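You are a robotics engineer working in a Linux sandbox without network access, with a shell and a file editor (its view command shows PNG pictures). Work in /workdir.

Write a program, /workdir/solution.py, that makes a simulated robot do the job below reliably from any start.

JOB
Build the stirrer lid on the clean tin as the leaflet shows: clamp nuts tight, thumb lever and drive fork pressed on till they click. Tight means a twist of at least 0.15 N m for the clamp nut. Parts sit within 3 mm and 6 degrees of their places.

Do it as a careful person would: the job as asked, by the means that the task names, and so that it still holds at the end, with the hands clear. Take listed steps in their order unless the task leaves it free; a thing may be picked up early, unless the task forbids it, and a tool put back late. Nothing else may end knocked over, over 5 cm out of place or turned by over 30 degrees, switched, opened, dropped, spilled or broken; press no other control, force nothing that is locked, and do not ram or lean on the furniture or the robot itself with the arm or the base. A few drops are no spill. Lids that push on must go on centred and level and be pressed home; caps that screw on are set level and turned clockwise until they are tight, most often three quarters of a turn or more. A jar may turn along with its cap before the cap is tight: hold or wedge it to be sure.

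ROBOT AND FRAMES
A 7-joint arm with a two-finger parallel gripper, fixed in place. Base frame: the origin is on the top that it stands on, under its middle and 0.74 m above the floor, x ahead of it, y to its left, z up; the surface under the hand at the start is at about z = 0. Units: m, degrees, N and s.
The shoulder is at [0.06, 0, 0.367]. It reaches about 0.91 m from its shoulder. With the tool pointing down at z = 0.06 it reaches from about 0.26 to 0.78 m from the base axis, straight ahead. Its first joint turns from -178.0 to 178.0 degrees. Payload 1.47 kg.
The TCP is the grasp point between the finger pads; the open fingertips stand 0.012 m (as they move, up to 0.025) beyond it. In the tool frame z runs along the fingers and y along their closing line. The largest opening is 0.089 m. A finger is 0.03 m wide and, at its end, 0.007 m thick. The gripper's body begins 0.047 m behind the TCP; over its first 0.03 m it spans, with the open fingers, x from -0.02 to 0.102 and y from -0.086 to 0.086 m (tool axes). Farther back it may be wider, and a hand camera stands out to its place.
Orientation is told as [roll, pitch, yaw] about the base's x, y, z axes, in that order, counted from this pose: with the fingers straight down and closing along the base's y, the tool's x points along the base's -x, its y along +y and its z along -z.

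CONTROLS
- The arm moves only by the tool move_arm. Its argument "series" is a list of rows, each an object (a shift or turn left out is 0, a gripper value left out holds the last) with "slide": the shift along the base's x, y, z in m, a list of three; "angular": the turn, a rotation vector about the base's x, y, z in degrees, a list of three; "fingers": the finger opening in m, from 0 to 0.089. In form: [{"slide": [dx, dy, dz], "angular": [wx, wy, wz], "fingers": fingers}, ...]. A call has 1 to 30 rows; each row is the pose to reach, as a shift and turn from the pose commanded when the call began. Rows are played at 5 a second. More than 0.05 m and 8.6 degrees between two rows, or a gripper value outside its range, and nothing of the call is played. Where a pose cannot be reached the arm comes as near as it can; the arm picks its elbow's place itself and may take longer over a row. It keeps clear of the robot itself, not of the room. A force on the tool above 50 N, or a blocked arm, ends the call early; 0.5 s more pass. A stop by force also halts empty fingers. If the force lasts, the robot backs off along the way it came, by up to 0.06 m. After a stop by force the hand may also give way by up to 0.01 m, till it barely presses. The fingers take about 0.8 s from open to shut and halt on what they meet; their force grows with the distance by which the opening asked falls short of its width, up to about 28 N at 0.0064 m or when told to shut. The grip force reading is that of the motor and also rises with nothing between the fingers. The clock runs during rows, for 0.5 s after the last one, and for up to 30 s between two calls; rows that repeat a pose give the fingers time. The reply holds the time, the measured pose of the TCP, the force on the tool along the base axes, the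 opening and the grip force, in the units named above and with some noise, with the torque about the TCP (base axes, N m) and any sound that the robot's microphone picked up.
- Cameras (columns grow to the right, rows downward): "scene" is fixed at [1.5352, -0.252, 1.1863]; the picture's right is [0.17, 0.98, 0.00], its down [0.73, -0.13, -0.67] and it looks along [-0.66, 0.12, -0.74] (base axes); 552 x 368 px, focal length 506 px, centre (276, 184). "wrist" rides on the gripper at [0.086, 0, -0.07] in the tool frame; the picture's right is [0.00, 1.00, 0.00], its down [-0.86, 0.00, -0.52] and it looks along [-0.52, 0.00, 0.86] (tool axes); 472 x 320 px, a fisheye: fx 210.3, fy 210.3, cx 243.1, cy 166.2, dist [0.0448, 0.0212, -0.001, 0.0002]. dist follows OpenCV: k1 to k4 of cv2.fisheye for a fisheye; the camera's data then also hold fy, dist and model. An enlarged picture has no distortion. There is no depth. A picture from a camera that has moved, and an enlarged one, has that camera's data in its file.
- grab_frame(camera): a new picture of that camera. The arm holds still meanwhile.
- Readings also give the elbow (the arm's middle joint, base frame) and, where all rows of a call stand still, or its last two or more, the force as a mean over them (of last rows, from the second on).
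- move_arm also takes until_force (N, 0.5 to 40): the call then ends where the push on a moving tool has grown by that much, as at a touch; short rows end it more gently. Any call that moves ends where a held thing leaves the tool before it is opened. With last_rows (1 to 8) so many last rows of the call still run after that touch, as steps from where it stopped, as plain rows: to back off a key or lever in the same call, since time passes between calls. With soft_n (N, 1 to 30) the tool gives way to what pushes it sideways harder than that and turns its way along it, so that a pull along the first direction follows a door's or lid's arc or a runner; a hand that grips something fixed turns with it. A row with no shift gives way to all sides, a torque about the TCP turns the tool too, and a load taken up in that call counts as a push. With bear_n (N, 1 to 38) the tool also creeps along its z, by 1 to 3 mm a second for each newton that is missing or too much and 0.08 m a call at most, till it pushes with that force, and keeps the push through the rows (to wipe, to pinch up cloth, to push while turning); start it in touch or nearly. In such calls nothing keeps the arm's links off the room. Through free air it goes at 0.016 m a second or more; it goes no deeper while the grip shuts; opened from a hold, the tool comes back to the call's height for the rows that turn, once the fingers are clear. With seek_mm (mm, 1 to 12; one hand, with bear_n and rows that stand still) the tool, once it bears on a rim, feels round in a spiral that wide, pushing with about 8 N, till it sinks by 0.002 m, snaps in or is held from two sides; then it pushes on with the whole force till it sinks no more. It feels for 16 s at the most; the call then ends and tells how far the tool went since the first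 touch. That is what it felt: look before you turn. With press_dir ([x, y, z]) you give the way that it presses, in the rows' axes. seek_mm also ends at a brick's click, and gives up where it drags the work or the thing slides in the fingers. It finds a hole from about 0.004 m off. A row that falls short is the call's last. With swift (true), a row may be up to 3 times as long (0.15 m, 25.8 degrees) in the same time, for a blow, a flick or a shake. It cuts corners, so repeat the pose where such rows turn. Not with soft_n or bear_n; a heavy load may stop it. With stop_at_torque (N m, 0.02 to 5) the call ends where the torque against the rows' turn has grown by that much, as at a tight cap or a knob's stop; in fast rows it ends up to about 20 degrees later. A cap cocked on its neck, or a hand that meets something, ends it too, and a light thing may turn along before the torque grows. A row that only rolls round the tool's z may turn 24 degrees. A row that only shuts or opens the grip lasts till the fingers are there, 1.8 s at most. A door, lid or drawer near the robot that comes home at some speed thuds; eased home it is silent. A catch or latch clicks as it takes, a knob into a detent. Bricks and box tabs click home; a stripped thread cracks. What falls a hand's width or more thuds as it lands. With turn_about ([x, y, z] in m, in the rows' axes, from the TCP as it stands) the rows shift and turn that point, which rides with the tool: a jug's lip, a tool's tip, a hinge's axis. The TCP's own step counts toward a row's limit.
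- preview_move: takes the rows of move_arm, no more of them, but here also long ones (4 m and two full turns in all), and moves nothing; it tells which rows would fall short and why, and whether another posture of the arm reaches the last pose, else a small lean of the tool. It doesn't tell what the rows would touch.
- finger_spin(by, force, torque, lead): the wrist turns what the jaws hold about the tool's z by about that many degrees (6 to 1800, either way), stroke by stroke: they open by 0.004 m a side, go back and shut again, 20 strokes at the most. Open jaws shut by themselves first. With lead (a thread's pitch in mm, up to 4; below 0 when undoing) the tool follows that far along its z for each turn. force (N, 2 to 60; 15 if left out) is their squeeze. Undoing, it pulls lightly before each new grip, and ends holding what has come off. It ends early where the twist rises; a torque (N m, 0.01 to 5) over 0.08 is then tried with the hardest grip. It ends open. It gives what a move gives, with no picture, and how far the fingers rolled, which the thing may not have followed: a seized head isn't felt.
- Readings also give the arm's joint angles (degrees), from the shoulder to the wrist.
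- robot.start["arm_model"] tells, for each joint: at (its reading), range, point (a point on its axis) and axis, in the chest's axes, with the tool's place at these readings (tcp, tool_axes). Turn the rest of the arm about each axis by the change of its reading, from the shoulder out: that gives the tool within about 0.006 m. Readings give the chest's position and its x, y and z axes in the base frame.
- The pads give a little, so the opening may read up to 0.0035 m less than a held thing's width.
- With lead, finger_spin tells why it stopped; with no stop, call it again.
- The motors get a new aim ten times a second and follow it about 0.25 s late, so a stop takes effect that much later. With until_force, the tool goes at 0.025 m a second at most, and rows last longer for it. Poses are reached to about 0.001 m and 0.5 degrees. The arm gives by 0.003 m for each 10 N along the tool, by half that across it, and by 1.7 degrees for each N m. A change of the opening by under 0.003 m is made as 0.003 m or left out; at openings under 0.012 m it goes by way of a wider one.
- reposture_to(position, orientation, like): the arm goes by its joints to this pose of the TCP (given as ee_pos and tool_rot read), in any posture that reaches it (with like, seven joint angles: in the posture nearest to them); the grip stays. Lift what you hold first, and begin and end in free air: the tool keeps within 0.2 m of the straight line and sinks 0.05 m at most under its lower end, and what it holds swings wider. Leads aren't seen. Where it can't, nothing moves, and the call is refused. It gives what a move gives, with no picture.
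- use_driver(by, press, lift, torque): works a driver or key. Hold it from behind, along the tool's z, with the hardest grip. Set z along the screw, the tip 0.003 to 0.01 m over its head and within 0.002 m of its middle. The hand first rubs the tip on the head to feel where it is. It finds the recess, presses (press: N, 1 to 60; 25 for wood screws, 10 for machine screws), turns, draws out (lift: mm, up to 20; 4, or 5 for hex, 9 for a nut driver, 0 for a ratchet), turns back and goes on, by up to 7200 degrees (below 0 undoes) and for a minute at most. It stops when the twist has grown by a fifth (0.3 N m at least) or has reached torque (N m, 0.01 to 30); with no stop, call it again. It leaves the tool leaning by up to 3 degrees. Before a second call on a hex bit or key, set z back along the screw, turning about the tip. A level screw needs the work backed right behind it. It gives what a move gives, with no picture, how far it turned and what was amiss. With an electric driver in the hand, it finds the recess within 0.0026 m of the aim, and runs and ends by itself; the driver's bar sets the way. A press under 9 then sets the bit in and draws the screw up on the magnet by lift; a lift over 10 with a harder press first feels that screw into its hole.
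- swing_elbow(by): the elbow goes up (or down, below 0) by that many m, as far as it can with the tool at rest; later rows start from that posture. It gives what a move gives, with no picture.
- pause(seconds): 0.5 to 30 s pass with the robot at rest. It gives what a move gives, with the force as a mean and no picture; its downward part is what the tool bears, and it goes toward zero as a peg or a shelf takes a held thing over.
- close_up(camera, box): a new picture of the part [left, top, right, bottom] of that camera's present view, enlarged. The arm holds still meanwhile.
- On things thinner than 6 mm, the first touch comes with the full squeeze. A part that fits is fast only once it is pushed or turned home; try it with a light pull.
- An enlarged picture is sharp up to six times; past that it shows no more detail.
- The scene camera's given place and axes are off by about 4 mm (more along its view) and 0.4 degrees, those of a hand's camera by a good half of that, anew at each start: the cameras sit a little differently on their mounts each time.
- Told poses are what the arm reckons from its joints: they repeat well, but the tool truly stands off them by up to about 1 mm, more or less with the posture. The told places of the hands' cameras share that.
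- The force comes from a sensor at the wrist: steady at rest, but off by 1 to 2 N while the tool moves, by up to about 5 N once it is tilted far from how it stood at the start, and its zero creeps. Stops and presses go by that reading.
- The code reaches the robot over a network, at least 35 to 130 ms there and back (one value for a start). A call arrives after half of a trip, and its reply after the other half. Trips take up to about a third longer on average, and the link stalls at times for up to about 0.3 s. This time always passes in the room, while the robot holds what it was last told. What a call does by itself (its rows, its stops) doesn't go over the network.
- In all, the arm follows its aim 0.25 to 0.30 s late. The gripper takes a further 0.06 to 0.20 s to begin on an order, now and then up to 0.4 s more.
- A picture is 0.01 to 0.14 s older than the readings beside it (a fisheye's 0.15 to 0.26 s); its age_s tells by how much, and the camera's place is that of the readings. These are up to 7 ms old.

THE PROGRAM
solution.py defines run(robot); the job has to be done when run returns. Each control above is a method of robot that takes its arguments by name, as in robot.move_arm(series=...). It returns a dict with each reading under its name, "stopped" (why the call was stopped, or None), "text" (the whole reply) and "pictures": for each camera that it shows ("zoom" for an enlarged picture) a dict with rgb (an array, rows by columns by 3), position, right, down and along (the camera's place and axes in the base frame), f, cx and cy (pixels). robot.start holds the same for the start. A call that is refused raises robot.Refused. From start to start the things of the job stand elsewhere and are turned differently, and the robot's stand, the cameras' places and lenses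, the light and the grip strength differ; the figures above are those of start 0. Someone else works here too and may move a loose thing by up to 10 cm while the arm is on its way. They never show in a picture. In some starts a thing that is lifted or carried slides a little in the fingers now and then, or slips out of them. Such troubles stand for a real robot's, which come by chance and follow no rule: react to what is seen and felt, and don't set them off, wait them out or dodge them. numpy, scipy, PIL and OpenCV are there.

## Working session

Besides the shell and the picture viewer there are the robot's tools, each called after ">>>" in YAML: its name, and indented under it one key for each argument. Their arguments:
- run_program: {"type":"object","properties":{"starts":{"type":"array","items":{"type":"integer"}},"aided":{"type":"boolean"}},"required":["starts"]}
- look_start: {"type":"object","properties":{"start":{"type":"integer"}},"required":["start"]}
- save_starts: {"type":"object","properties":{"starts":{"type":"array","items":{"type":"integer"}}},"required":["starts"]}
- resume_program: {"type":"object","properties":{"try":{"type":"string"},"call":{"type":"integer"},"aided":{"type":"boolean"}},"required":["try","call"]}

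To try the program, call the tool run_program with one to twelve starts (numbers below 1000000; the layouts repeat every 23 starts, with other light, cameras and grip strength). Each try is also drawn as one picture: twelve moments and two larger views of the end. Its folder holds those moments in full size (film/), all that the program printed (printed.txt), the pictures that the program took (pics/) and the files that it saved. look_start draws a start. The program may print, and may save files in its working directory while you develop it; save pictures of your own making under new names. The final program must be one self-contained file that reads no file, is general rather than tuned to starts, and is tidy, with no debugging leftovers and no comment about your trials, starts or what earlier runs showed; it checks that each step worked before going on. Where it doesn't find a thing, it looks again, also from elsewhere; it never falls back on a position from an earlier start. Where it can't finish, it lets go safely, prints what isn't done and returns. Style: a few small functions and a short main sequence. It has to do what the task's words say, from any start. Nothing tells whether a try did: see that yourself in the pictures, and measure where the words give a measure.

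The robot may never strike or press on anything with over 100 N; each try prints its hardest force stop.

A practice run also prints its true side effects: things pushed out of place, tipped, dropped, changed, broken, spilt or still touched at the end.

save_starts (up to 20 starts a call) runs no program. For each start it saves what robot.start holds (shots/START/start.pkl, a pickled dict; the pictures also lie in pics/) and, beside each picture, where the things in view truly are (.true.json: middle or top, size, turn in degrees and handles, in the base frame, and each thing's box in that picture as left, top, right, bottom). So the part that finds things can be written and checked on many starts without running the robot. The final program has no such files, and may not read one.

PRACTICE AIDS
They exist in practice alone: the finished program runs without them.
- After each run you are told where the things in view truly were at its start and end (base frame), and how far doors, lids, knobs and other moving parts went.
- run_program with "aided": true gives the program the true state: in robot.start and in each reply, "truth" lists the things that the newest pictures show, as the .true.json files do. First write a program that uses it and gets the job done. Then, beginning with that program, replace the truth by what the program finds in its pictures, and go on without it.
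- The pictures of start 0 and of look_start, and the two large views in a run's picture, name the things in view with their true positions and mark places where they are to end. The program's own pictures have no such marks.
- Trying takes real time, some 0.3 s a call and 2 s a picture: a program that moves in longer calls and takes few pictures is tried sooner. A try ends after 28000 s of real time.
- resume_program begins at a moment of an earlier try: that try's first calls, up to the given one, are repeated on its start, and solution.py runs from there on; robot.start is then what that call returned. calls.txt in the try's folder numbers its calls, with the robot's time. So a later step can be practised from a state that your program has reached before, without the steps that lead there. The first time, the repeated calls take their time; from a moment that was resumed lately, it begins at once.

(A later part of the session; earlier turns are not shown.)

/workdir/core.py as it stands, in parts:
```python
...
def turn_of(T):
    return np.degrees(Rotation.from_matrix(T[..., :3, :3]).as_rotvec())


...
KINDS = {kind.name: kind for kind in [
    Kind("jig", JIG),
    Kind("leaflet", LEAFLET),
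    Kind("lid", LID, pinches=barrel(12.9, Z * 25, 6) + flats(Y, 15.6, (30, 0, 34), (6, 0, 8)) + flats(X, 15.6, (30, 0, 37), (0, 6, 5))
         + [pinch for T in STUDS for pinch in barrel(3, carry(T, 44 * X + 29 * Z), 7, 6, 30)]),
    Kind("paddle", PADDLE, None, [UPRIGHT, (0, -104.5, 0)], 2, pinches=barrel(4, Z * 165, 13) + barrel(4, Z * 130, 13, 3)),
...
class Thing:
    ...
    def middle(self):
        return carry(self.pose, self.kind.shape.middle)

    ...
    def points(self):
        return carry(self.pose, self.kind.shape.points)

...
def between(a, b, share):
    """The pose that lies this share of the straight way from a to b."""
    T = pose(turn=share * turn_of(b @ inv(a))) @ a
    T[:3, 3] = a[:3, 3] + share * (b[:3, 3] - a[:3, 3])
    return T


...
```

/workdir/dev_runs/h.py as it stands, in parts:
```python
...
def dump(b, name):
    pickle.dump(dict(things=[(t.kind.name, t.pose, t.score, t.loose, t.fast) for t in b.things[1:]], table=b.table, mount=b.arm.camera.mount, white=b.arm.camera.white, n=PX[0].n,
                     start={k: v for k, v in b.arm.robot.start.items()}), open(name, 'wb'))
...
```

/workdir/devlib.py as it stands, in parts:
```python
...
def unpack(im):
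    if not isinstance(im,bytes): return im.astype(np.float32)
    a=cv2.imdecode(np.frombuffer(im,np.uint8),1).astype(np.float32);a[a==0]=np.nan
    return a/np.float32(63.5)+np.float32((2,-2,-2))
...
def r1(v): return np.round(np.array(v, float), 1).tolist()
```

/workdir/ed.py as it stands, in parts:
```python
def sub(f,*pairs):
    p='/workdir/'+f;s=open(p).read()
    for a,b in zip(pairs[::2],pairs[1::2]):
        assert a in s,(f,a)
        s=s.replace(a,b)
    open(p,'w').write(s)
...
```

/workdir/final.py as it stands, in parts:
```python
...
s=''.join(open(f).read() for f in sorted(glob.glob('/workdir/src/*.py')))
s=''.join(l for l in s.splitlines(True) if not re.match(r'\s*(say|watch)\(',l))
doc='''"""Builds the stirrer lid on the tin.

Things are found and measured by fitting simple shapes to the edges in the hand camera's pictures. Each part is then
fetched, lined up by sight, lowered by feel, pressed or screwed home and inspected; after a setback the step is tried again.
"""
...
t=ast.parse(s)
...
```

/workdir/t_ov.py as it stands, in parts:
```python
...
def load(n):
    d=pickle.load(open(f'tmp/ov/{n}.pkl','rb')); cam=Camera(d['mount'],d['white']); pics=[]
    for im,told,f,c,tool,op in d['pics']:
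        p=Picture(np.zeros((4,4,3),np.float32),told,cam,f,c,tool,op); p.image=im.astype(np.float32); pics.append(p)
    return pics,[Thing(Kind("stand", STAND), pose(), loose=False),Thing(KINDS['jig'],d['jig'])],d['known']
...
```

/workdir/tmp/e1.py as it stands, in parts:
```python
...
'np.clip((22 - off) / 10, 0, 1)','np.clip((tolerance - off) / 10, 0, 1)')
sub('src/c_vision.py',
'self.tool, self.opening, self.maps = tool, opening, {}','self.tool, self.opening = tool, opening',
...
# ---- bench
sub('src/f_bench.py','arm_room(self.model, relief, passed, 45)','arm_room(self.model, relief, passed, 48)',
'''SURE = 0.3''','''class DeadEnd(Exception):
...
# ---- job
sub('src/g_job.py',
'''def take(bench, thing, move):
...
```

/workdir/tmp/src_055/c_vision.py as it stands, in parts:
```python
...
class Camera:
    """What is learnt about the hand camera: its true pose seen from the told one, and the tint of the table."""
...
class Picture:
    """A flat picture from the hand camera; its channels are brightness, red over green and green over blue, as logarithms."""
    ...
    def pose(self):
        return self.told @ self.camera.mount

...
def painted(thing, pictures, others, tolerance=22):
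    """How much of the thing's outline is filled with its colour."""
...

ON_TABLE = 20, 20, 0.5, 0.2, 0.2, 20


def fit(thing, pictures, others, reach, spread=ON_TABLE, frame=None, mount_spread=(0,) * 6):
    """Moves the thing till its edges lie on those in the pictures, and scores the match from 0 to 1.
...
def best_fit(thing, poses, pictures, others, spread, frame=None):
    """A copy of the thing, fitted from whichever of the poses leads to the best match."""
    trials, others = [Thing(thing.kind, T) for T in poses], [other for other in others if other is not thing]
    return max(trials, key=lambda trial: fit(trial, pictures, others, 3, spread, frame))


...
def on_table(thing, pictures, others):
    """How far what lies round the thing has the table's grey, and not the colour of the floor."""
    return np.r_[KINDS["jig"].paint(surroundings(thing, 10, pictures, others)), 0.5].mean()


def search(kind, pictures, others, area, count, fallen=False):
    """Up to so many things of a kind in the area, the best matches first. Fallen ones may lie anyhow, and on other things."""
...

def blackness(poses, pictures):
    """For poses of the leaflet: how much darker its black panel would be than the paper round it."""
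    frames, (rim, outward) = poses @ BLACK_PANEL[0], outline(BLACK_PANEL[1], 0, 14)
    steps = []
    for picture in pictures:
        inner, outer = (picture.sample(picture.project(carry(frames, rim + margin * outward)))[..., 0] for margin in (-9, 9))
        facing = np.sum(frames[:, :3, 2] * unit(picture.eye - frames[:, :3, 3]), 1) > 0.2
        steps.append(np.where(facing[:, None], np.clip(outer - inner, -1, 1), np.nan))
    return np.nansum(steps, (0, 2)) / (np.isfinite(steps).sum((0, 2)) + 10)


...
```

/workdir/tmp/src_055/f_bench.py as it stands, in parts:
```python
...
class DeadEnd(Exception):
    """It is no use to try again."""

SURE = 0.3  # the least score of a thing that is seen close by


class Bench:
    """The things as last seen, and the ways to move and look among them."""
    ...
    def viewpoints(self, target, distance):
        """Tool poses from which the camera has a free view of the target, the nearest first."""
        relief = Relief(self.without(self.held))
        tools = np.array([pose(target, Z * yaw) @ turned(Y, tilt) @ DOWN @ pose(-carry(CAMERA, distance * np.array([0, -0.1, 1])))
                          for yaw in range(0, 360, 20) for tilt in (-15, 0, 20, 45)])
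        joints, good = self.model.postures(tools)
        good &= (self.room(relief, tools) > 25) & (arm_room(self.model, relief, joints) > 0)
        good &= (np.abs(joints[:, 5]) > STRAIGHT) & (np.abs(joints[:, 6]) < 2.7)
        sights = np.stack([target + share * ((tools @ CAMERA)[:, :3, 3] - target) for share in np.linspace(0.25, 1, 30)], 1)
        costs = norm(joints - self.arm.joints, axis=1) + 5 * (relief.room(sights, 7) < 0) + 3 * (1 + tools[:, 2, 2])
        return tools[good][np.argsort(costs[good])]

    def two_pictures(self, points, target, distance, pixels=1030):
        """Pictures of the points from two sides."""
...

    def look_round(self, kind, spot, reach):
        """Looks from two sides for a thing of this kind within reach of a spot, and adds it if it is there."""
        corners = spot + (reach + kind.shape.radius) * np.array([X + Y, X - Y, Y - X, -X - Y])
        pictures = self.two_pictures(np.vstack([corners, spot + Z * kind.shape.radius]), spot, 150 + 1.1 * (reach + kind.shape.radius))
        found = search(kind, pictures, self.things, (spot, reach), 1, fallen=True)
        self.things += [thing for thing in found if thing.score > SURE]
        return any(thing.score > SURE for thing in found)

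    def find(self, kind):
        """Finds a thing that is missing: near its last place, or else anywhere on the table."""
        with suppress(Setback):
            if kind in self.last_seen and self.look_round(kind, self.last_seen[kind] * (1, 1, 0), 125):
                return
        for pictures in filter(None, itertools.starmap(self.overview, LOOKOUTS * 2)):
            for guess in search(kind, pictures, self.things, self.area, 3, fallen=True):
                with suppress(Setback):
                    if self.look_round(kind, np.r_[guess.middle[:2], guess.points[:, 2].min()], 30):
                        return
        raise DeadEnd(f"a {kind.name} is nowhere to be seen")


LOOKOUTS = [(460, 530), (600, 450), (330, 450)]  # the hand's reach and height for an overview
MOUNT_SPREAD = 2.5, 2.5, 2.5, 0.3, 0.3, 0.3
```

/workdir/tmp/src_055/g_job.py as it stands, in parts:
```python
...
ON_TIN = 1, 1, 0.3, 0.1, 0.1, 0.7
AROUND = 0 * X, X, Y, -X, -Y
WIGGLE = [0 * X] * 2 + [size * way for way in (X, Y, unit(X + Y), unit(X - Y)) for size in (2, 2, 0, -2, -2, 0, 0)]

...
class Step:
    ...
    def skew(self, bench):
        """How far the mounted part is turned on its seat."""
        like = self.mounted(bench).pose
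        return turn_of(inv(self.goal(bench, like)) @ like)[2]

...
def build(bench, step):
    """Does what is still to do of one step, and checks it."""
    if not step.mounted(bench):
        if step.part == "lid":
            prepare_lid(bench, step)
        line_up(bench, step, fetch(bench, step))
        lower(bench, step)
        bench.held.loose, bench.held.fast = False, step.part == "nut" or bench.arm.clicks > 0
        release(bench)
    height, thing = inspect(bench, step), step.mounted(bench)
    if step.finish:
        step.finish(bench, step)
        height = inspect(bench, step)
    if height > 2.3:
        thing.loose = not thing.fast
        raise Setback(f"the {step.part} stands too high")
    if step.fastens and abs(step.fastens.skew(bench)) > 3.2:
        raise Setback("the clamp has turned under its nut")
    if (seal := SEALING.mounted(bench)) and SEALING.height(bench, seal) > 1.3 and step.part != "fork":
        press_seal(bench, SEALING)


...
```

```bash
cd /workdir && cat src/e_plan.py; cat t_fall.py; ls runs/055_start42/s*.pkl; ls -la --time-style=full-iso runs/055_start44 | head -30
```

```text
# ---------------------------------------------------------------- planning

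@lru_cache(64)
def height_patch(shape, flat_pose):
    """The first cell of a patch of mm cells that covers a shape, and the shape's height over each."""
    T = np.reshape(flat_pose, (4, 4))
    points = carry(T, shape.points)
    low, high = np.floor(points.min(0)).astype(int) - 2, np.ceil(points.max(0)).astype(int) + 2
    tops = np.stack(np.meshgrid(*map(np.arange, low[:2] + 0.5, high[:2]), high[2], indexing="ij"), -1)
    starts, ends = (carry(inv(T), tops.reshape(-1, 3) - Z * drop) for drop in (0, high[2] - low[2]))
    return low[:2], np.maximum(high[2] - shape.free_way(starts, ends), 0).reshape(tops.shape[:2])


class Relief:
    """The heights of things over the table in mm cells. The hand comes and goes from above, so it only has to stay over these."""

    def __init__(self, things):
        patches = [height_patch(thing.kind.shape, tuple(thing.pose.flat)) for thing in things]
        self.corner = np.min([first for first, _ in patches], 0) - 130
        size = np.max([first + patch.shape for first, patch in patches], 0) + 130 - self.corner
        self.heights, self.grown = np.zeros(size, np.float32), {}
        for first, patch in patches:
            (x, y), (nx, ny) = first - self.corner, patch.shape
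            self.heights[x:x + nx, y:y + ny] = np.maximum(self.heights[x:x + nx, y:y + ny], patch)

    def cells(self, points):
        """The cell under each point; the empty border stands for all that is outside."""
        return tuple(np.moveaxis(np.clip(points[..., :2] - self.corner, 0, np.subtract(self.heights.shape, 1)).astype(int), -1, 0))

    def under(self, points, margin):
        """The greatest height within the margin of each point."""
        if margin not in self.grown:
            form = cv2.MORPH_ELLIPSE if margin < 10 else cv2.MORPH_RECT
            self.grown[margin] = cv2.dilate(self.heights, cv2.getStructuringElement(form, (2 * margin + 1,) * 2))
        return self.grown[margin][self.cells(points)]

    def room(self, points, margin):
        """How far the lowest of the points is over all that lies within the margin of it."""
        return (points[..., 2] - self.under(points, margin)).min(-1)


COMPASS = [carry(turned(Z, angle), X) for angle in range(0, 360, 10)]
GAP = 4  # the room left between a thing and each open pad
FINGER_SKIN = np.vstack([finger_shape(2 * GAP).skin(9), Shape(*finger_shape(2 * GAP).blocks[:8], step=2.5).points])
FINGER_SKIN = FINGER_SKIN[(np.arange(len(FINGER_SKIN)) % 3 == 0) | (FINGER_SKIN[:, 2] > 0)]
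FINGER_SWAY = np.sign(FINGER_SKIN[:, 1:2]) * np.where(np.abs(FINGER_SKIN[:, 1:2]) > 41, 0.75, 1)  # the outer links move less
PALM_SKIN = PALM.skin(11)
BOWL = unit(np.array([way for way in itertools.product(range(-2, 3), range(-2, 3), range(-2, 1)) if np.abs(way).max() == 2]))
PALM_PROFILE = cv2.convexHull(np.float32(PALM_SKIN[:, ::2].copy()))[:, 0]


def finger_points(tools, widths):
    """Points on the fingers at each tool pose, open round things of these widths."""
    widths = np.reshape(widths, (-1, 1, 1))
    spread = FINGER_SWAY * widths / 2 * tools[:, None, :3, 1]
    return carry(tools, FINGER_SKIN) + spread + (fingertip(widths) - fingertip(2 * GAP)) * tools[:, None, :3, 2]


def hand_room(relief, tools, widths, margin=14):
    """How far the hand stays over all that is near it."""
    return np.minimum(relief.room(finger_points(tools, widths), margin), relief.room(carry(tools, PALM_SKIN), margin))


def arm_room(model, relief, joints, radius=55):
    """How far forearm and wrist, taken as a chain of balls, stay over things in these postures."""
    _, points, axes = model.forward(joints)
    centres = [points[:, 5] - back * axes[:, 4] for back in range(0, 360, 45)] + [points[:, 5] + side * axes[:, 5] for side in (-35, 35)]
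    return relief.room(np.stack([points[:, 3], *centres])[:, :, None] + radius * BOWL, 14).min(0)


def rough_cost(model, tools, widths):
    """What speaks against tool poses before any things are thought of: the table, the tilt, the reach and the wrist's twist."""
    x, z, out = tools[:, :3, 0], tools[:, :3, 2], tools[:, :3, 3] - model.shoulder
    tips = tools[:, 2, 3] + fingertip(widths) * z[:, 2] - 16 * np.abs(x[:, 2])
    palm = tools[:, 2, 3] + (tools[:, 2, :3:2] @ PALM_PROFILE.T).min(1)
    tilt = np.degrees(np.arccos(np.clip(-z[:, 2], -1, 1)))
    twist = np.sum(unit(x * (1, 1, 0)) * unit(out * (1, 1, 0)), 1)
    wrist = norm(out - 265 * z, axis=1)
    cost = (tilt / 45) ** 2 + 0.2 * (1 - twist) + 0.5 * np.maximum(3.5 - tips, 0) + (np.maximum(wrist - 620, 0) / 60) ** 2
    return np.where((tips > 1.8) & (palm > 6) & (tilt < 92) & (np.abs(tools[:, 2, 1]) < 0.05) & (wrist < 730), cost, np.inf)


def close_cost(model, relief, tools, widths, known):
    """What more speaks against tool poses: nearness to things, and whether the arm gets there and up again."""
    fingers = finger_points(tools, widths)
    cost = np.where(relief.room(fingers, 1) > 1.2, 1.5 * (relief.room(fingers, 2) < 1.5) + 0.5 * (relief.room(fingers, 3) < 1.7), np.inf)
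    free = np.flatnonzero(np.isfinite(cost))
    cost[free[relief.room(carry(tools[free], PALM_SKIN), 7) < 6]] = np.inf
    free = np.flatnonzero(np.isfinite(cost))
    keys = [np.round(T[:3] * (20, 20, 20, 0.1)).astype(int).tobytes() for T in tools[free]]  # like poses are solved once
    fresh = {key: index for key, index in zip(keys, free) if key not in known}
    if fresh:
        low, width = tools[list(fresh.values())], widths[list(fresh.values())]
        high = low.copy()
        high[:, 2, 3] += np.maximum(60, 45 - hand_room(relief, low, width))
        joints, reached = model.postures(np.vstack([low, high]))
        strain = (joints[:, 6] / 3) ** 6 + (np.minimum(joints[:, 5] + 0.7, 0) / 0.45) ** 2
        strain[~reached | (arm_room(model, relief, joints) < 0)] = np.inf
        bend = joints[:, 5].reshape(2, -1)
        known.update(zip(fresh, strain.reshape(2, -1).sum(0) + 5 * ((bend.min(0) < STRAIGHT) & (bend.max(0) > -STRAIGHT))))
    cost[free] += [known[key] for key in keys]
    return cost


def grasps_for(pinches):
    """Tool poses in a thing's frame for these pinches, with their widths and with costs for a scant hold."""
    poses, widths, costs = [], [], []
    offsets = np.array([(x, 0, depth) for x in range(-12, 13, 3) for depth in (-1, 0, 1, 2, 3, 4, 5, 6.5, 8, 10, 12, 15, 18)])
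    for (axis, width, face, cost), sign, angle in itertools.product(pinches, (1, -1), np.arange(0, 360, 6.5)):
        y = sign * axis
        z = carry(turned(y, (angle + 182) % 364 - 182), unit(np.cross(np.cross(y, -Z if abs(y[2]) < 0.9 else X), y)))
        R = np.c_[np.cross(y, z), y, z]
        on_pad = ((face - face.mean(0)) @ R)[None] + offsets[:, None] * (1, 1, -1)
        held = np.clip(np.minimum(np.minimum(16 - np.abs(on_pad[..., 0]), -on_pad[..., 2]), 38 + on_pad[..., 2]) / 1.5, 0, 1).mean(1)
        good = held > 0.36
        T = np.tile(np.eye(4), (good.sum(), 1, 1))
        T[:, :3, :3], T[:, :3, 3] = R, face.mean(0) - (offsets[good] * (1, 1, -1) + Z * fingertip(width)) @ R.T
        poses.append(T)
        widths.append(np.full(len(T), width))
        costs.append((cost + 4 * (1 - held) ** 2 + (offsets[:, 0] / 16) ** 2 + offsets[:, 2] / 100)[good])
    return tuple(map(np.concatenate, (poses, widths, costs)))


@lru_cache(None)
def grasps_of(kind):
    return grasps_for(kind.pinches)


Move = namedtuple("Move", "cost grasp width end")


def best_move(model, reliefs, grasps, start, ends, end_costs):
    """The best grasp with which a thing can be taken at its pose and left at one of the ends."""
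    poses, widths, costs = grasps
    first = costs + rough_cost(model, start @ poses, widths)
    poses, widths, first = (a[np.isfinite(first)] for a in (poses, widths, first))
    second = np.array([np.float32(cost + rough_cost(model, end @ poses, widths)) for end, cost in zip(ends, end_costs)])
    second = second.reshape(len(ends), len(poses)).T
    first_known, second_known, postures = np.zeros(first.shape, bool), np.zeros(second.shape, bool), ({}, {})
    for _ in range(150 if second.size else 0):
        total = first + second.min(1)
        top = np.argsort(total)[:min(400, np.isfinite(total).sum())]
        if not len(top):
            break
        if not first_known[top[0]]:
            fresh = top[~first_known[top]]
            first[fresh] += close_cost(model, reliefs[0], start @ poses[fresh], widths[fresh], postures[0])
            first_known[fresh] = True
            continue
        if second_known[top[0], end := second[top[0]].argmin()]:
            return Move(total[top[0]], poses[top[0]], widths[top[0]], ends[end])
        top = top[first_known[top]]
        total = np.where(second_known[top], np.inf, first[top, None] + second[top])
        g, e = np.unravel_index(np.argsort(total, None)[:min(500, np.isfinite(total).sum())], total.shape)
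        second[top[g], e] += close_cost(model, reliefs[1], ends[e] @ poses[top[g]], widths[top[g]], postures[1])
        second_known[top[g], e] = True
    return None


def free_spots(model, table, relief, thing):
    """A few roomy spots within easy reach and inside the table's known outline, with a cost for each."""
    size = min(thing.kind.shape.radius, 60)
    spots = np.array([(x, y, 0) for x in range(-700, 800, 20) for y in range(-700, 700, 20)
                      if cv2.pointPolygonTest(table, (x, y), True) > size / 2], float).reshape(-1, 3)
    room = cv2.distanceTransform(np.uint8(relief.heights == 0), cv2.DIST_L2, 3)[relief.cells(spots)]
    reach = norm((spots - model.shoulder)[:, :2], axis=1)
    costs = (np.maximum(60 + size - room, 0) / 30) ** 2 + ((reach - 480) / 160) ** 2 + norm(spots - thing.middle, axis=1) / 600
    costs += relief.under(spots, 65) > 60
    costs[(room < size + 12) | (reach > 680)] = np.inf
    best = []
    while len(best) < 8 and np.isfinite(costs).any():
        best.append((spots[costs.argmin()], costs.min()))
        costs[norm(spots - best[-1][0], axis=1) < 60] = np.inf
    return best


def stations(spots, relief, shape, rests):
    """The poses in which a thing can be left on the spots, and their costs; earlier rests cost less."""
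    choices = list(itertools.product(spots, range(0, 360, 20), enumerate(rests)))
    poses = np.reshape([pose(spot, Z * yaw) @ rest for (spot, _), yaw, (_, rest) in choices], (-1, 4, 4))
    clear = relief.under(carry(poses, shape.points), 8).max(1) == 0
    return poses[clear], np.array([cost + 4 * rank for (_, cost), _, (rank, _) in choices])[clear]


def next_move(model, table, things, thing, goals, grasps, fitting, tries):
    """The move that brings the thing to one of the goals with one of the fitting grasps or, failing that, nearer to that.

    Nearer is an earlier rest on the table, or the same rest in a place and turn from which one can go on. A thing that
    has fallen over is let go a little above the table, so that the fingers fit under it, and maybe on the tip."""
    kind, reliefs = thing.kind, (Relief(things), Relief([other for other in things if other is not thing]))
    spots = free_spots(model, table, reliefs[1], thing)
    own = np.argmin([norm(rest[2, :3] - thing.pose[2, :3]) for rest in kind.rests])
    targets = [(tuple(a[fitting] for a in grasps), goals, np.zeros(len(goals)))]
    rests, drops = (kind.leans + kind.rests[:own], (3, 12, 22)) if own > kind.usual else (kind.rests[:own], [0])
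    rests = [rest for rest in rests if rest[2, :3] @ thing.pose[2, :3] < 0.9]
    for (rank, rest), drop in itertools.product(enumerate(rests), drops):
        ends, costs = stations(spots, reliefs[1], kind.shape, [rest])
        targets.append((grasps, raised(ends, drop), costs + 1 + 3 * rank + drop / 4))
    moves = []
    for choice, ends, costs in targets:
        moves += filter(None, [best_move(model, reliefs, choice, thing.pose, ends, costs)])
        if moves and moves[-1].cost < 3:
            return moves[-1]
    ends, prices = stations(spots, reliefs[1], kind.shape, [kind.rests[own]])
    costs = prices + np.random.default_rng(tries).uniform(0, 3, len(ends)) + (25 if own > kind.usual else 11)
    costs += 8 * (norm(ends[:, :3, 3] - thing.pose[:3, 3], axis=1) < 30)
    for (choice, aims, further), price in itertools.product(targets, np.unique(prices)[:3]):
        here = np.flatnonzero(prices == price)
        if len(aims) and (back := best_move(model, reliefs[1:] * 2, choice, aims[further.argmin()], ends[here], prices[here])):
            index = np.abs(ends - back.end).sum((1, 2)).argmin()
            costs[index] = min(costs[index], 2 + back.cost + further.min() + 3 * tries)
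    moves += filter(None, [best_move(model, reliefs, grasps, thing.pose, ends, costs)])
    return min(moves, key=lambda move: move.cost, default=None)


def drag_move(model, table, things, thing):
    """A pinch from any side with which the thing can be pulled along the table toward a free spot."""
    reliefs, back, pinches = (Relief(things), Relief([other for other in things if other is not thing])), inv(thing.pose), []
    spots = free_spots(model, table, reliefs[1], thing)
    for way in COMPASS[:18]:
        along = (thing.points - thing.middle) @ way
        if np.ptp(along) < 80:
            pinches += flats(back[:3, :3] @ way, np.ptp(along), carry(back, thing.middle + way * (along.min() + along.max()) / 2), (3, 3, 3))
    shifts = [50 * way for way in COMPASS if all(reliefs[1].under(thing.points + gone * way, 1).max() < 3 for gone in (10, 30, 50))]
    if not (pinches and spots and shifts):
        return None
    costs = [min(norm(thing.middle + shift - spot) / 10 for spot, _ in spots) for shift in shifts]
    return best_move(model, reliefs, grasps_for(pinches), thing.pose, np.array([pose(shift) @ thing.pose for shift in shifts]), costs)
"""kinematic dry run: each kind from each rest at some places"""
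from t_plan import *
rng=np.random.default_rng(int(sys.argv[1]))
for name in sys.argv[2:]:
  K=KINDS[name];k=[i for i,s in enumerate(STEPS) if s.part==name][-1]
  for rank in range(len(K.rests)):
    if rank==K.usual: continue
    for trial in range(2):
        b=world(int(rng.choice([0,1,2,3,4,5,6,8,9,10,11])))
        for st in STEPS[:k]:
            t=[t for t in b.all(st.part) if t.loose][0];t.pose=st.goals(b)[0];t.loose=False
        t=[t for t in b.all(name) if t.loose][0];rel=Relief(b.without(t))
        for _ in range(99):
            T=pose(t.middle*(1,1,0)+rng.uniform(-30,30,3)*(1,1,0),Z*rng.uniform(0,360))@K.rests[rank]
            if rel.under(carry(T,K.shape.points),8).max()==0: break
        t.pose=T;OUT.clear();t0=time.time();m=r1(t.middle)
        try: C.line_up(b,STEPS[k],C.fetch(b,STEPS[k]))
        except Setback as e: OUT.append(f'!!{e}')
        print(name,rank,m,' '.join(OUT+LOGS),f'{time.time()-t0:.0f}s',flush=True);LOGS.clear()
runs/055_start42/s0167.pkl
runs/055_start42/s0203.pkl
runs/055_start42/s0215.pkl
runs/055_start42/s0250.pkl
runs/055_start42/s0286.pkl
runs/055_start42/s0300.pkl
runs/055_start42/s0313.pkl
runs/055_start42/s0325.pkl
runs/055_start42/s0362.pkl
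runs/055_start42/s0375.pkl
runs/055_start42/s0391.pkl
runs/055_start42/s0407.pkl
runs/055_start42/s0466.pkl
runs/055_start42/s0478.pkl
runs/055_start42/s0514.pkl
runs/055_start42/s0550.pkl
runs/055_start42/s0564.pkl
runs/055_start42/s0576.pkl
runs/055_start42/s0590.pkl
runs/055_start42/s0627.pkl
runs/055_start42/s0641.pkl
runs/055_start42/s0653.pkl
runs/055_start42/s0665.pkl
runs/055_start42/s0722.pkl
runs/055_start42/s0735.pkl
runs/055_start42/s0768.pkl
runs/055_start42/s0804.pkl
runs/055_start42/s0820.pkl
runs/055_start42/s0832.pkl
runs/055_start42/s0840.pkl
runs/055_start42/s0876.pkl
runs/055_start42/s0889.pkl
runs/055_start42/s0897.pkl
runs/055_start42/s0903.pkl
runs/055_start42/s0961.pkl
runs/055_start42/s0974.pkl
runs/055_start42/s1008.pkl
runs/055_start42/s1042.pkl
runs/055_start42/s1075.pkl
runs/055_start42/s1111.pkl
runs/055_start42/s1123.pkl
runs/055_start42/s1135.pkl
runs/055_start42/s1147.pkl
runs/055_start42/s1184.pkl
runs/055_start42/s1199.pkl
runs/055_start42/s1211.pkl
runs/055_start42/s1223.pkl
runs/055_start42/s1281.pkl
runs/055_start42/s1293.pkl
runs/055_start42/s1327.pkl
runs/055_start42/s1364.pkl
runs/055_start42/s1398.pkl
runs/055_start42/s1433.pkl
runs/055_start42/st0.pkl
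runs/055_start42/st1.pkl
total 86448
drwxr-xr-x   4 agent agent   12288 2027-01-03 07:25:56.337302024 +0000 .
drwxr-xr-x 112 agent agent    4096 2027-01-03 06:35:22.913191155 +0000 ..
-rw-r--r--   1 agent agent   32386 1970-01-01 00:00:00.000000000 +0000 calls.txt
-rw-r--r--   1 agent agent   68030 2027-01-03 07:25:14.387163133 +0000 detail.txt
-rw-r--r--   1 agent agent  340634 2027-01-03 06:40:59.742525012 +0000 f0092_paddle.pkl
-rw-r--r--   1 agent agent  352293 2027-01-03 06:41:04.794988321 +0000 f0097_paddle.pkl
-rw-r--r--   1 agent agent  369999 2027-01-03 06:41:13.346133321 +0000 f0104_paddle.pkl
-rw-r--r--   1 agent agent  381419 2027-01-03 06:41:23.095820890 +0000 f0111_jig.pkl
-rw-r--r--   1 agent agent  381419 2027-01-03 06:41:23.155278507 +0000 f0111_paddle.pkl
-rw-r--r--   1 agent agent  356502 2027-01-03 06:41:27.797699610 +0000 f0114_jig.pkl
-rw-r--r--   1 agent agent  356502 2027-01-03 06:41:27.852648147 +0000 f0114_paddle.pkl
-rw-r--r--   1 agent agent  365164 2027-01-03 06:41:32.390270036 +0000 f0117_jig.pkl
-rw-r--r--   1 agent agent  365164 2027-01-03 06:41:32.457085962 +0000 f0117_paddle.pkl
-rw-r--r--   1 agent agent  437976 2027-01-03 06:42:19.341893818 +0000 f0138_lid.pkl
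-rw-r--r--   1 agent agent  454562 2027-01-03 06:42:24.379779067 +0000 f0143_lid.pkl
-rw-r--r--   1 agent agent  462491 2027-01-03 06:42:33.911729289 +0000 f0150_lid.pkl
-rw-r--r--   1 agent agent  493733 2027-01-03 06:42:47.530285487 +0000 f0159_jig.pkl
-rw-r--r--   1 agent agent  493733 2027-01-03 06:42:47.628569962 +0000 f0159_lid.pkl
-rw-r--r--   1 agent agent  488314 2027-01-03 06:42:55.772545666 +0000 f0164_jig.pkl
-rw-r--r--   1 agent agent  488314 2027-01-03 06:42:55.869394190 +0000 f0164_lid.pkl
-rw-r--r--   1 agent agent  485655 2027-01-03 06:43:04.548637623 +0000 f0169_jig.pkl
-rw-r--r--   1 agent agent  485655 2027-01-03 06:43:04.637956348 +0000 f0169_lid.pkl
-rw-r--r--   1 agent agent   72124 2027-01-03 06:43:43.968130023 +0000 f0187_seal.pkl
-rw-r--r--   1 agent agent   99904 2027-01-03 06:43:46.368700140 +0000 f0189_seal.pkl
-rw-r--r--   1 agent agent  178787 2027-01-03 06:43:51.208825462 +0000 f0193_seal.pkl
-rw-r--r--   1 agent agent  377186 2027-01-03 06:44:02.580058474 +0000 f0201_lid.pkl
-rw-r--r--   1 agent agent  377186 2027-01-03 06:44:02.627013231 +0000 f0201_seal.pkl
-rw-r--r--   1 agent agent  315313 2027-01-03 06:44:07.027534719 +0000 f0204_lid.pkl
-rw-r--r--   1 agent agent  315313 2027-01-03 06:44:07.066818217 +0000 f0204_seal.pkl
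```

```bash
cd /workdir && grep -n -B3 -A12 "s%04d\|s{.*04d" dev_runs/h.py | head -60; cat py ed.py; ls runs/*/s[0-9]*.pkl | cut -d/ -f2 | uniq -c; grep -n "STAND\b" -A6 src/b_models.py | head -20; grep -n "self.joints\|def joints" -A2 src/d_arm.py | head -20; cat build.py; for r in runs/05[0-2]* runs/04[6-9]*; do echo $r $(ls -l --time-style=+%H:%M $r/*.pkl 2>/dev/null | awk '{print $6}' | sort | sed -n '1p;$p'); done
```

```text
47-def search(*a, **k):
48-    QUIET[0] += 1; f = _search(*a, **k); QUIET[0] -= 1
49-    say('  search', a[0].name, [(round(float(t.score), 2), r1(t.middle), r1(t.pose[2, :3])) for t in f])
50:    if k.get('fallen'): pickle.dump(([(pack(p.image), p.told, p.camera.mount, p.camera.white, p.focal, p.centre, p.tool, p.opening) for p in a[1]], a[0].name, [(t.kind.name, t.pose) for t in a[2][1:]], a[3], [t.pose for t in f]), open(f's{PX[0].n:04d}.pkl', 'wb'))
51-    return f
52-_best_fit = best_fit
53-def best_fit(*a, **k):
54-    QUIET[0] += 1; f = _best_fit(*a, **k); QUIET[0] -= 1
55-    return f
56-_next_move = next_move
57-def next_move(model, table, things, thing, *a, **k):
58-    m = _next_move(model, table, things, thing, *a, **k); t = lambda T: round(np.degrees(np.arccos(np.clip(-T[2, 2], -1, 1))) * np.sign(T[2, 0] + 1e-9))
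59-    say('  plan', thing.kind.name, r1(thing.middle), m and f"c{m.cost:.1f} w{m.width:.0f} t{t(thing.pose @ m.grasp)}/{t(m.end @ m.grasp)} to{r1(m.end[:3, 3])} at{r1(carry(inv(m.grasp), thing.kind.shape.middle))}"); return m
60-_line = Arm.line
61-def _l(s, goal, step=30., **o):
62-    r = _line(s, goal, step, **o)
#!/bin/bash
cd /workdir; PYTHONPATH=$PYTHONPATH:/workdir OMP_NUM_THREADS=1 OPENBLAS_NUM_THREADS=1 exec python "$@"
def sub(f,*pairs):
    p='/workdir/'+f;s=open(p).read()
    for a,b in zip(pairs[::2],pairs[1::2]):
        assert a in s,(f,a)
        s=s.replace(a,b)
    open(p,'w').write(s)
def between(f,a,b,new):
    p='/workdir/'+f;s=open(p).read();i=s.index(a);j=s.index(b,i+1) if b else len(s)
    open(p,'w').write(s[:i]+new+s[j:])
      1 026_start25
      8 026_start7
      3 026_start9
     10 029_start9
      2 030_start9
      2 031_start30
      3 031_start31
      1 031_start9
      1 037_start46
      1 037_start50
      1 037_start51
      1 037_start56
      3 050_start35
      1 050_start36
      2 050_start37
      1 055_start33
      2 055_start41
     53 055_start42
     39 055_start43
      2 055_start44
      1 055_start66
23:STAND = Shape(box((-137, 137), (-137, 213), (0, 100)), rod(68, (100, 370), 60), rod(35, (100, 1500), -100, 165), step=20)
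24-STUDS = [turned(Z, a) for a in (55, 125, -125, -55)]  # seen from the lid's middle, 44 mm out
25-
26-JIG = Shape(box((-94.5, 115), (-75, 75), (0, 5.5)), rod(60, (5.5, 24)), rod(55.1, (24, 132)),
27-            rod(51, (12, 132), sign=-1), box((65.6, 77.3), (-19.5, 19.5), (5.5, 130), 1.5),
28-            *[rod(2.5, (130, 146.5), 71.5, y) for y in (-15, 15)], step=4)
29-PADDLE = Shape(rod(49.3, (0, 5)), rod(43, (0, 5), sign=-1), rod(7.1, (5, 49)), rod(3.95, (49, 181)),
105:        self.joints = np.radians(reply["joint angles"])
106-        self.force = np.array(reply.get("mean force", reply["ft_force"]))
107-        self.clicks += any(sound in str(reply.get("heard")) for sound in ("snap", "click"))
import sys,glob
s=''.join(open(f).read() for f in sorted(glob.glob('/workdir/src/*.py')))
open('/workdir/core.py','w').write(s)
if len(sys.argv)>1:
    s+='\n\n'+open('/workdir/dev_runs/h.py').read()+'def run(robot):\n'+''.join('    '+l+'\n' for l in '\n'.join(sys.argv[1:]).split('\n'))
open('/workdir/solution.py','w').write(s)
runs/050_start35 03:27 04:01
runs/050_start36 03:27 04:04
runs/050_start37 03:27 04:04
runs/050_start38 03:27 04:05
runs/050_start39 03:27 04:01
runs/050_start40 03:27 04:04
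runs/051_start39 04:44 04:53
runs/052_start39 05:24 05:29
runs/046_start13
runs/047_start13
runs/048_start14
runs/049_start14
```

```bash
cd /workdir && grep -n "def pack" -A4 dev_runs/h.py; grep -ln "s[0-9*]*\.pkl\|unpack" *.py tmp/*.py; grep -n "def unpack" -A6 *.py tmp/*.py dev_runs/h.py | head -30; cat t_rand.py | head -20; cat t_plan.py | head -50; grep -n "^class Thing" -B1 -A22 src/b_models.py
```

```text
23:def pack(im): return cv2.imencode('.png', np.nan_to_num(np.clip((im - (2, -2, -2)) * 63.5 + .5, 1, 255)).astype(np.uint8))[1].tobytes()
24-def r1(v): return np.round(np.array(v, float), 1).tolist()
25-def p6(T): return r1(T[:3, 3]) + r1(turn_of(T))
26-def dump(b, name):
27-    pickle.dump(dict(things=[(t.kind.name, t.pose, t.score, t.loose, t.fast) for t in b.things[1:]], table=b.table, mount=b.arm.camera.mount, white=b.arm.camera.white, n=PX[0].n,
devlib.py
m1.py
m2.py
tmp/room.py
tmp/spread2.py
devlib.py:29:def unpack(im):
devlib.py-30-    if not isinstance(im,bytes): return im.astype(np.float32)
devlib.py-31-    a=cv2.imdecode(np.frombuffer(im,np.uint8),1).astype(np.float32);a[a==0]=np.nan
devlib.py-32-    return a/np.float32(63.5)+np.float32((2,-2,-2))
devlib.py-33-def load_fit(path):
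devlib.py-34-    import core
devlib.py-35-    im,told,mount,white,focal,centre,tool,opening,name,T0,T1,oth=pickle.load(open(path,'rb'))
"""random places for one part in stored layouts: can it be brought to its goal?"""
from t_plan import *
import t_plan as TP
rng=np.random.default_rng(int(sys.argv[1]));N=int(sys.argv[2]);bad=0;drags=0
_drag=C.drag
def drag(b,t):
    m=drag_move(b.model,b.table,b.things,t)
    if not m: raise Setback('no drag')
    OUT.append(f'DRAG c{m.cost:.0f} {r1((m.end-t.pose)[:2,3])}');C.close_on(b,t,m);t.pose=pose(carry(m.end,t.kind.shape.middle),Z*rng.uniform(-30,30))@pose(-carry(m.end,t.kind.shape.middle))@m.end;C.release(b)
C.drag=drag
for it in range(N):
    s=int(rng.integers(12));b=world(s);k=int(rng.choice([2,3,7,11,12,13,14,14]));st=STEPS[k]
    small=[t for t in b.things if t.kind.shape.radius<50]
    far=sorted(small,key=lambda t:-norm(t.middle[:2]))
    base=(far[int(rng.integers(3))] if rng.random()<.6 else small[rng.integers(len(small))]).middle*(1,1,0)
    for p in STEPS[:k]:
        t=[t for t in b.all(p.part) if t.loose][0];t.pose=p.goals(b)[0];t.loose=False
    L=[t for t in b.all(st.part) if t.loose];t=L[0]
    for o in L[1:]: o.loose=False
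    rel=Relief(b.without(t))
"""kinematic dry run of the whole job on stored layouts"""
from devlib import *
import core as C
from core import *
LOGS=[];STAT=dict(swing=0,line=0,replan=0)
C.say=lambda *a:None;C.r1=r1;C.p6=lambda T:0;C.watch=lambda *a:None
def world(s):
    W=pickle.load(open(f'tmp/w{s}.pkl','rb'))[0]
    class R: start=pickle.load(open(f'shots/{s}/start.pkl','rb'))
    b=Bench(R);b.things+=[Thing(KINDS[n],T) for n,T in W]
    for t in b.things[1:]: t.pose[2,3]-=carry(t.pose,t.kind.shape.points)[:,2].min()
    b.table=cv2.convexHull(np.float32([t.middle[:2] for t in b.things[1:]]))
    setq(b.arm,b.model.postures(b.lookout(460,530,0))[0][0]);return b
def setq(a,q): a.joints=q;a.pose=a.aim=a.model.forward(q[None])[0][0]
def line(a,goal,step=30,**o):
    STAT['line']+=1;q=a.joints[None];T=a.pose;n=1+int(norm((goal-T)[:3,3])/15)
    for k in range(1,n+1): q2,ok=a.model.solve(between(T,goal,k/n)[None],q,6);q2[0,6]+=np.round((q[0,6]-q2[0,6])/6.283)*6.283;q=q2
    e=norm((a.model.forward(q)[0][0]-goal)[:3,3])
    if e>2: LOGS.append(f'line short {e:.0f} at {r1(goal[:3,3])}')
    a.joints=q[0];a.pose=a.aim=goal
def swing(a,q): STAT['swing']+=1;setq(a,q)
def grip(a,o): a.opening=max(o,WID[0]-1) if o==0 and WID[0] else o
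WID=[0]
Arm.line,Arm.swing,Arm.grip=line,swing,grip
C.see_neighbours=lambda *a:None
class Pic:
    def __init__(s,e): s.eye=e
Bench.picture=lambda s,*a,**k:Pic((s.arm.pose@CAMERA)[:3,3])
C.fit=lambda t,*a,**k:1
def bf(t,*a,**k): return Thing(t.kind,t.pose,1)
C.best_fit=bf;C.see_hold=lambda *a,**k:None
_take=C.take
def take(b,t,m):
    f=lambda T:round(np.degrees(np.arccos(np.clip(-T[2,2],-1,1)))*np.sign(T[2,0]+1e-9))
    OUT.append(f'c{m.cost:.0f}t{f(t.pose@m.grasp)}/{f(m.end@m.grasp)}');WID[0]=m.width;_take(b,t,m);WID[0]=0
C.take=take;OUT=[]
def lower(b,step): b.move(step.goal(b,b.held.pose)@inv(b.hold))
C.lower=lower
def forget(b,t):
    K=t.kind;r=min(K.rests+K.leans,key=lambda r:norm(r[2,:3]-t.pose[2,:3]));T=raised(t.pose,-t.points[:,2].min())
    if any(r is l for l in K.leans): T=T@inv(r)@K.rests[0]
    t.pose=T
Bench.forget=forget
def run(b,tag):
    out=[];T0=time.time();STAT.update(swing=0)
    for st in STEPS:
        OUT.clear();t0=time.time()
        try:
            fin=st.finish
            if st.part=='lid': C.make_room(b,st)
130-@dataclass(eq=False)
131:class Thing:
132-    kind: Kind
133-    pose: np.ndarray
134-    score: float = 0.0  # how well it matched the pictures
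135-    loose: bool = True  # not yet in its place
136-    fast: bool = False  # felt to be on its thread or pressed on, so that it must not be pulled
137-
138-    @property
139-    def middle(self):
140-        return carry(self.pose, self.kind.shape.middle)
141-
142-    @property
143-    def points(self):
144-        return carry(self.pose, self.kind.shape.points)
145-
146-    def hides(self, points, eye):
147-        back = inv(self.pose)
148-        return self.kind.shape.hides(carry(back, points), carry(back, eye))
```

```bash
cd /workdir && cat > tmp/e56.py <<'EOF'
from ed import *
sub('src/g_job.py', "AROUND = 0 * X, X, Y, -X, -Y\n", "",
 "abs(step.fastens.skew(bench)) > 3.2:", "abs(step.fastens.skew(bench)) > (3.2 if len(bench.shunned) < 2 else 4.8):")
sub('src/c_vision.py', "ON_TABLE = 20, 20, 0.5, 0.2, 0.2, 20\n", "ON_TABLE = 20, 20, 0.5, 0.2, 0.2, 20\nLEANING = 20, 20, 5, 5, 5, 20\nAROUND = 0 * X, X, Y, -X, -Y\n",
 "def blackness(poses, pictures):", '''def leaning(thing, pictures, others):
    """The fallen thing, tilted a little if it matches clearly better so, as when it lies on the edge of another."""
    starts = [pose(thing.middle + rise * Z, 4 * way) @ pose(-thing.middle) @ thing.pose for rise in (-3, 0, 3) for way in AROUND]
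    tilted = best_fit(thing, starts, pictures, others, LEANING)
    tilted.score *= painted(tilted, pictures, others) * on_table(tilted, pictures, others)
    return tilted if tilted.score > max(thing.score + 0.1, PLAIN) and tilted.points[:, 2].min() > -1.5 else thing


def blackness(poses, pictures):''',
 "@dataclass\nclass Camera:", "SURE, PLAIN = 0.3, 0.45  # the least score of a thing that is seen close by, and one that leaves no doubt\n\n\n@dataclass\nclass Camera:")
sub('src/f_bench.py', "SURE = 0.3  # the least score of a thing that is seen close by\n\n\n", "",
 "        sights = np.stack(", "        good &= (joints[:, 0] > -0.8) | (joints[:, 1] > -0.6)  # or the elbow leans back toward the stand's post\n        sights = np.stack(")
between('src/f_bench.py', "    def look_round(self, kind, spot, reach):", "\n\nLOOKOUTS = ", '''    def look_round(self, kind, spot, reach):
        """Looks from two sides for a thing of this kind within reach of a spot; tells the best match, if any."""
        corners = spot + (reach + kind.shape.radius) * np.array([X + Y, X - Y, Y - X, -X - Y])
        pictures = self.two_pictures(np.vstack([corners, spot + Z * kind.shape.radius]), spot, 150 + 1.1 * (reach + kind.shape.radius))
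        return [leaning(thing, pictures, self.things) for thing in search(kind, pictures, self.things, (spot, reach), 1, fallen=True)]

    def likely_spots(self, kind):
        """Where to look for a missing thing, and how far round: its last place, and then what each overview suggests."""
        if kind in self.last_seen:
            yield self.last_seen[kind] * (1, 1, 0), 125
        for pictures in filter(None, itertools.starmap(self.overview, LOOKOUTS * 2)):
            for guess in search(kind, pictures, self.things, self.area, 3, fallen=True):
                yield np.r_[guess.middle[:2], guess.points[:, 2].min()], 30

    def find(self, kind):
        """Finds a thing that is missing. A poor match is only taken when some more spots have shown no better one."""
        seen = []
        for looks, (spot, reach) in enumerate(self.likely_spots(kind)):
            with suppress(Setback):
                seen += self.look_round(kind, spot, reach)
            best = max(seen, key=lambda thing: thing.score, default=None)
            if best and best.score > (PLAIN if looks < 3 else SURE):
                return self.things.append(best)
        raise DeadEnd(f"a {kind.name} is nowhere to be seen")
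''')
EOF
./py tmp/e56.py && python3 build.py && python3 final.py
cat > tmp/lean.py <<'EOF'
from devlib import *
import core as C, glob
from core import *
C.say=lambda *a:None
fs=[f'runs/055_start42/s{n:04d}.pkl' for n in (167,215,300,313,375)]+sorted(sum([glob.glob(f'runs/{r}/s[0-9]*.pkl') for r in ('055_start33','055_start41','055_start44','055_start66','050_*','037_*','031_*')],[]))+sorted(glob.glob('runs/055_start43/s[0-9]*.pkl'))[:10]
T0=time.time()
for f in fs[int(sys.argv[1])::2]:
    if time.time()-T0>45: break
    try:
        ps,name,oth,area,found=pickle.load(open(f,'rb'))
        if len(ps)>2 or not found: continue
        pics=[]
        for im,told,mount,white,focal,centre,tool,opening in ps:
            p=Picture(np.zeros((4,4,3),np.float32),told,Camera(mount,white),focal,centre,tool,opening);p.image=unpack(im);pics.append(p)
        for p in pics: p.camera=pics[0].camera
        others=[Thing(KINDS[n],T) for n,T in oth];t=Thing(KINDS[name],found[0]);t0=time.time()
        fit(t,pics,others,2);t.score*=painted(t,pics,others)*on_table(t,pics,others)
        starts=[pose(t.middle+rise*Z,4*way)@pose(-t.middle)@t.pose for rise in (-3,0,3) for way in AROUND]
        u=best_fit(t,starts,pics,others,LEANING);u.score*=painted(u,pics,others)*on_table(u,pics,others)
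        ok=u.score>max(t.score+.1,PLAIN) and u.points[:,2].min()>-1.5
        print(f[5:],name,f'{t.score:.2f}->{u.score:.2f}','TAKE' if ok else '',r1(t.middle),r1(u.middle),'tilt',r1(turn_of(u.pose@inv(t.pose))),'low',r1(u.points[:,2].min()),f'{time.time()-t0:.1f}s',flush=True)
        if ok: pickle.dump((name,u.pose,oth),open('tmp/lean_%s.pkl'%f[5:-4].replace('/','_'),'wb'))
    except Exception as e: print(f,'ERR',repr(e))
EOF
(timeout 60 ./py tmp/lean.py 0 > tmp/l0.txt 2>&1 & timeout 60 ./py tmp/lean.py 1 > tmp/l1.txt 2>&1; wait); cat tmp/l0.txt tmp/l1.txt | sort
```

```text
undefined set()
unused {'__init__', '_', 'run', '__post_init__'}
1746 lines; longest 141 [667, 856, 875, 1012]
031_start30/s1183.pkl fork 0.55->0.56  [721.1, -414.6, 7.8] [720.9, -414.6, 7.7] tilt [-0.2, 1.1, -0.1] low -0.5 0.5s
031_start30/s1211.pkl fork 0.54->0.55  [677.4, -385.4, 8.0] [677.4, -385.5, 8.1] tilt [-0.6, 1.1, -0.1] low -0.2 0.6s
031_start31/s0355.pkl clamp 0.63->0.64  [630.0, -98.1, 12.4] [630.0, -98.1, 12.4] tilt [0.4, -0.1, 0.0] low 0.6 0.5s
031_start31/s0535.pkl clamp 0.68->0.68  [580.7, 139.4, 15.7] [580.7, 139.4, 15.8] tilt [0.2, 0.6, -0.0] low 0.2 0.4s
031_start31/s0569.pkl clamp 0.65->0.68  [580.2, 139.7, 6.4] [580.2, 139.8, 6.2] tilt [0.9, -0.4, -0.1] low -0.5 0.4s
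031_start9/s0091.pkl paddle 0.53->0.53  [282.7, 24.5, 90.7] [282.6, 24.5, 90.9] tilt [0.1, -0.0, -0.1] low 0.3 0.8s
037_start46/s0603.pkl nut 0.51->0.53  [368.2, -139.8, 10.2] [368.1, -139.7, 10.2] tilt [2.3, -1.7, 0.1] low -0.8 0.4s
037_start50/s0194.pkl seal 0.74->0.76  [668.5, -366.0, 6.8] [668.5, -366.1, 6.8] tilt [-0.2, -0.4, -1.9] low -0.2 0.4s
037_start51/s0507.pkl nut 0.43->0.48  [621.9, 59.2, 13.8] [622.0, 59.1, 13.8] tilt [-0.7, -0.4, -11.0] low 0.2 0.4s
037_start56/s0696.pkl nut 0.53->0.56  [568.0, -394.1, 10.4] [567.9, -393.9, 9.8] tilt [1.6, 1.5, 0.4] low -1.5 0.4s
050_start35/s0418.pkl clamp 0.70->0.70  [840.2, -54.7, 7.8] [840.2, -54.6, 7.7] tilt [0.7, -0.2, 0.1] low 1.1 0.4s
050_start35/s0442.pkl clamp 0.60->0.61  [819.0, -28.4, 7.2] [819.0, -28.3, 7.1] tilt [0.5, -0.2, 0.1] low 0.4 0.4s
050_start35/s0468.pkl clamp 0.69->0.66  [773.2, -0.0, 6.9] [773.2, -0.1, 6.9] tilt [-0.2, -0.5, 0.0] low 0.2 0.4s
050_start36/s1275.pkl fork 0.56->0.58  [673.2, -286.7, 7.3] [673.2, -286.7, 7.1] tilt [0.3, -0.4, 0.0] low -1.1 0.5s
050_start37/s0993.pkl nut 0.59->0.57  [540.0, 148.1, 11.1] [540.0, 148.1, 11.1] tilt [1.3, -1.4, 0.0] low 0.0 0.6s
055_start33/s0821.pkl nut 0.47->0.48  [578.4, -451.5, 10.2] [578.4, -451.5, 10.2] tilt [0.8, 1.1, 0.1] low -0.8 0.4s
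055_start41/s0535.pkl nut 0.44->0.47  [384.9, -77.3, 10.3] [384.9, -77.2, 10.3] tilt [0.1, -4.1, 0.0] low -0.6 0.5s
055_start41/s0936.pkl nut 0.47->0.50  [384.5, -77.5, 10.4] [384.4, -77.6, 10.2] tilt [-2.8, -3.1, 0.2] low -1.1 0.5s
055_start42/s0167.pkl lid 0.30->0.35  [291.1, 40.6, 26.1] [290.7, 40.4, 29.0] tilt [-1.5, -0.6, 1.0] low 0.5 1.6s
055_start42/s0215.pkl lid 0.36->0.40  [290.2, 37.9, 26.6] [289.8, 38.5, 30.0] tilt [-1.0, -2.8, 0.3] low -0.2 1.7s
055_start42/s0313.pkl lid 0.18->0.19  [263.3, 102.2, 26.4] [263.4, 102.4, 27.2] tilt [-0.0, -4.1, -0.1] low -2.6 1.8s
055_start42/s0375.pkl lid 0.15->0.16  [431.5, 141.4, 158.6] [431.4, 141.0, 161.8] tilt [0.8, 0.6, -0.4] low 134.3 1.9s
055_start43/s0191.pkl seal 0.68->0.69  [80.0, -278.5, 6.6] [80.0, -278.4, 6.7] tilt [0.9, -0.9, 1.2] low -0.4 0.5s
055_start43/s0881.pkl nut 0.53->0.52  [411.5, -82.6, 10.5] [411.5, -82.6, 10.5] tilt [0.3, 0.4, 0.1] low -0.4 0.4s
055_start43/s1190.pkl slide 0.29->0.47 TAKE [177.5, -410.3, 16.2] [178.0, -408.7, 17.3] tilt [1.6, 2.0, 0.1] low 7.6 0.5s
055_start43/s1233.pkl slide 0.14->0.18  [164.3, -11.8, 12.2] [164.5, -12.2, 12.3] tilt [-3.5, -1.3, 5.7] low -0.3 0.2s
055_start43/s1248.pkl slide 0.47->0.49  [-92.6, -370.7, 7.8] [-92.3, -370.3, 7.2] tilt [-0.5, 0.8, 0.3] low -2.3 0.6s
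055_start43/s1264.pkl slide 0.27->0.32  [-113.0, -380.6, 12.3] [-112.5, -381.2, 9.0] tilt [-3.9, -4.7, -1.6] low -5.4 0.4s
055_start43/s1316.pkl slide 0.12->0.13  [-41.7, -134.1, 112.2] [-42.0, -134.1, 115.1] tilt [0.4, 2.7, 3.0] low 102.0 0.5s
055_start43/s1332.pkl slide 0.28->0.30  [181.8, -405.1, 36.8] [182.7, -405.5, 37.3] tilt [-1.3, -1.2, 4.5] low 24.9 0.7s
055_start44/s0657.pkl nut 0.54->0.54  [153.0, -314.3, 13.8] [153.0, -314.3, 14.0] tilt [0.0, -0.4, 2.9] low 0.4 0.5s
055_start44/s1028.pkl nut 0.45->0.45  [417.8, -520.1, 10.1] [418.2, -520.3, 10.6] tilt [-0.9, 0.5, 2.2] low -0.3 0.4s
055_start66/s0215.pkl seal 0.56->0.58  [35.6, -197.9, 6.2] [35.7, -197.9, 6.1] tilt [0.4, -0.6, 2.7] low -1.0 0.4s
```

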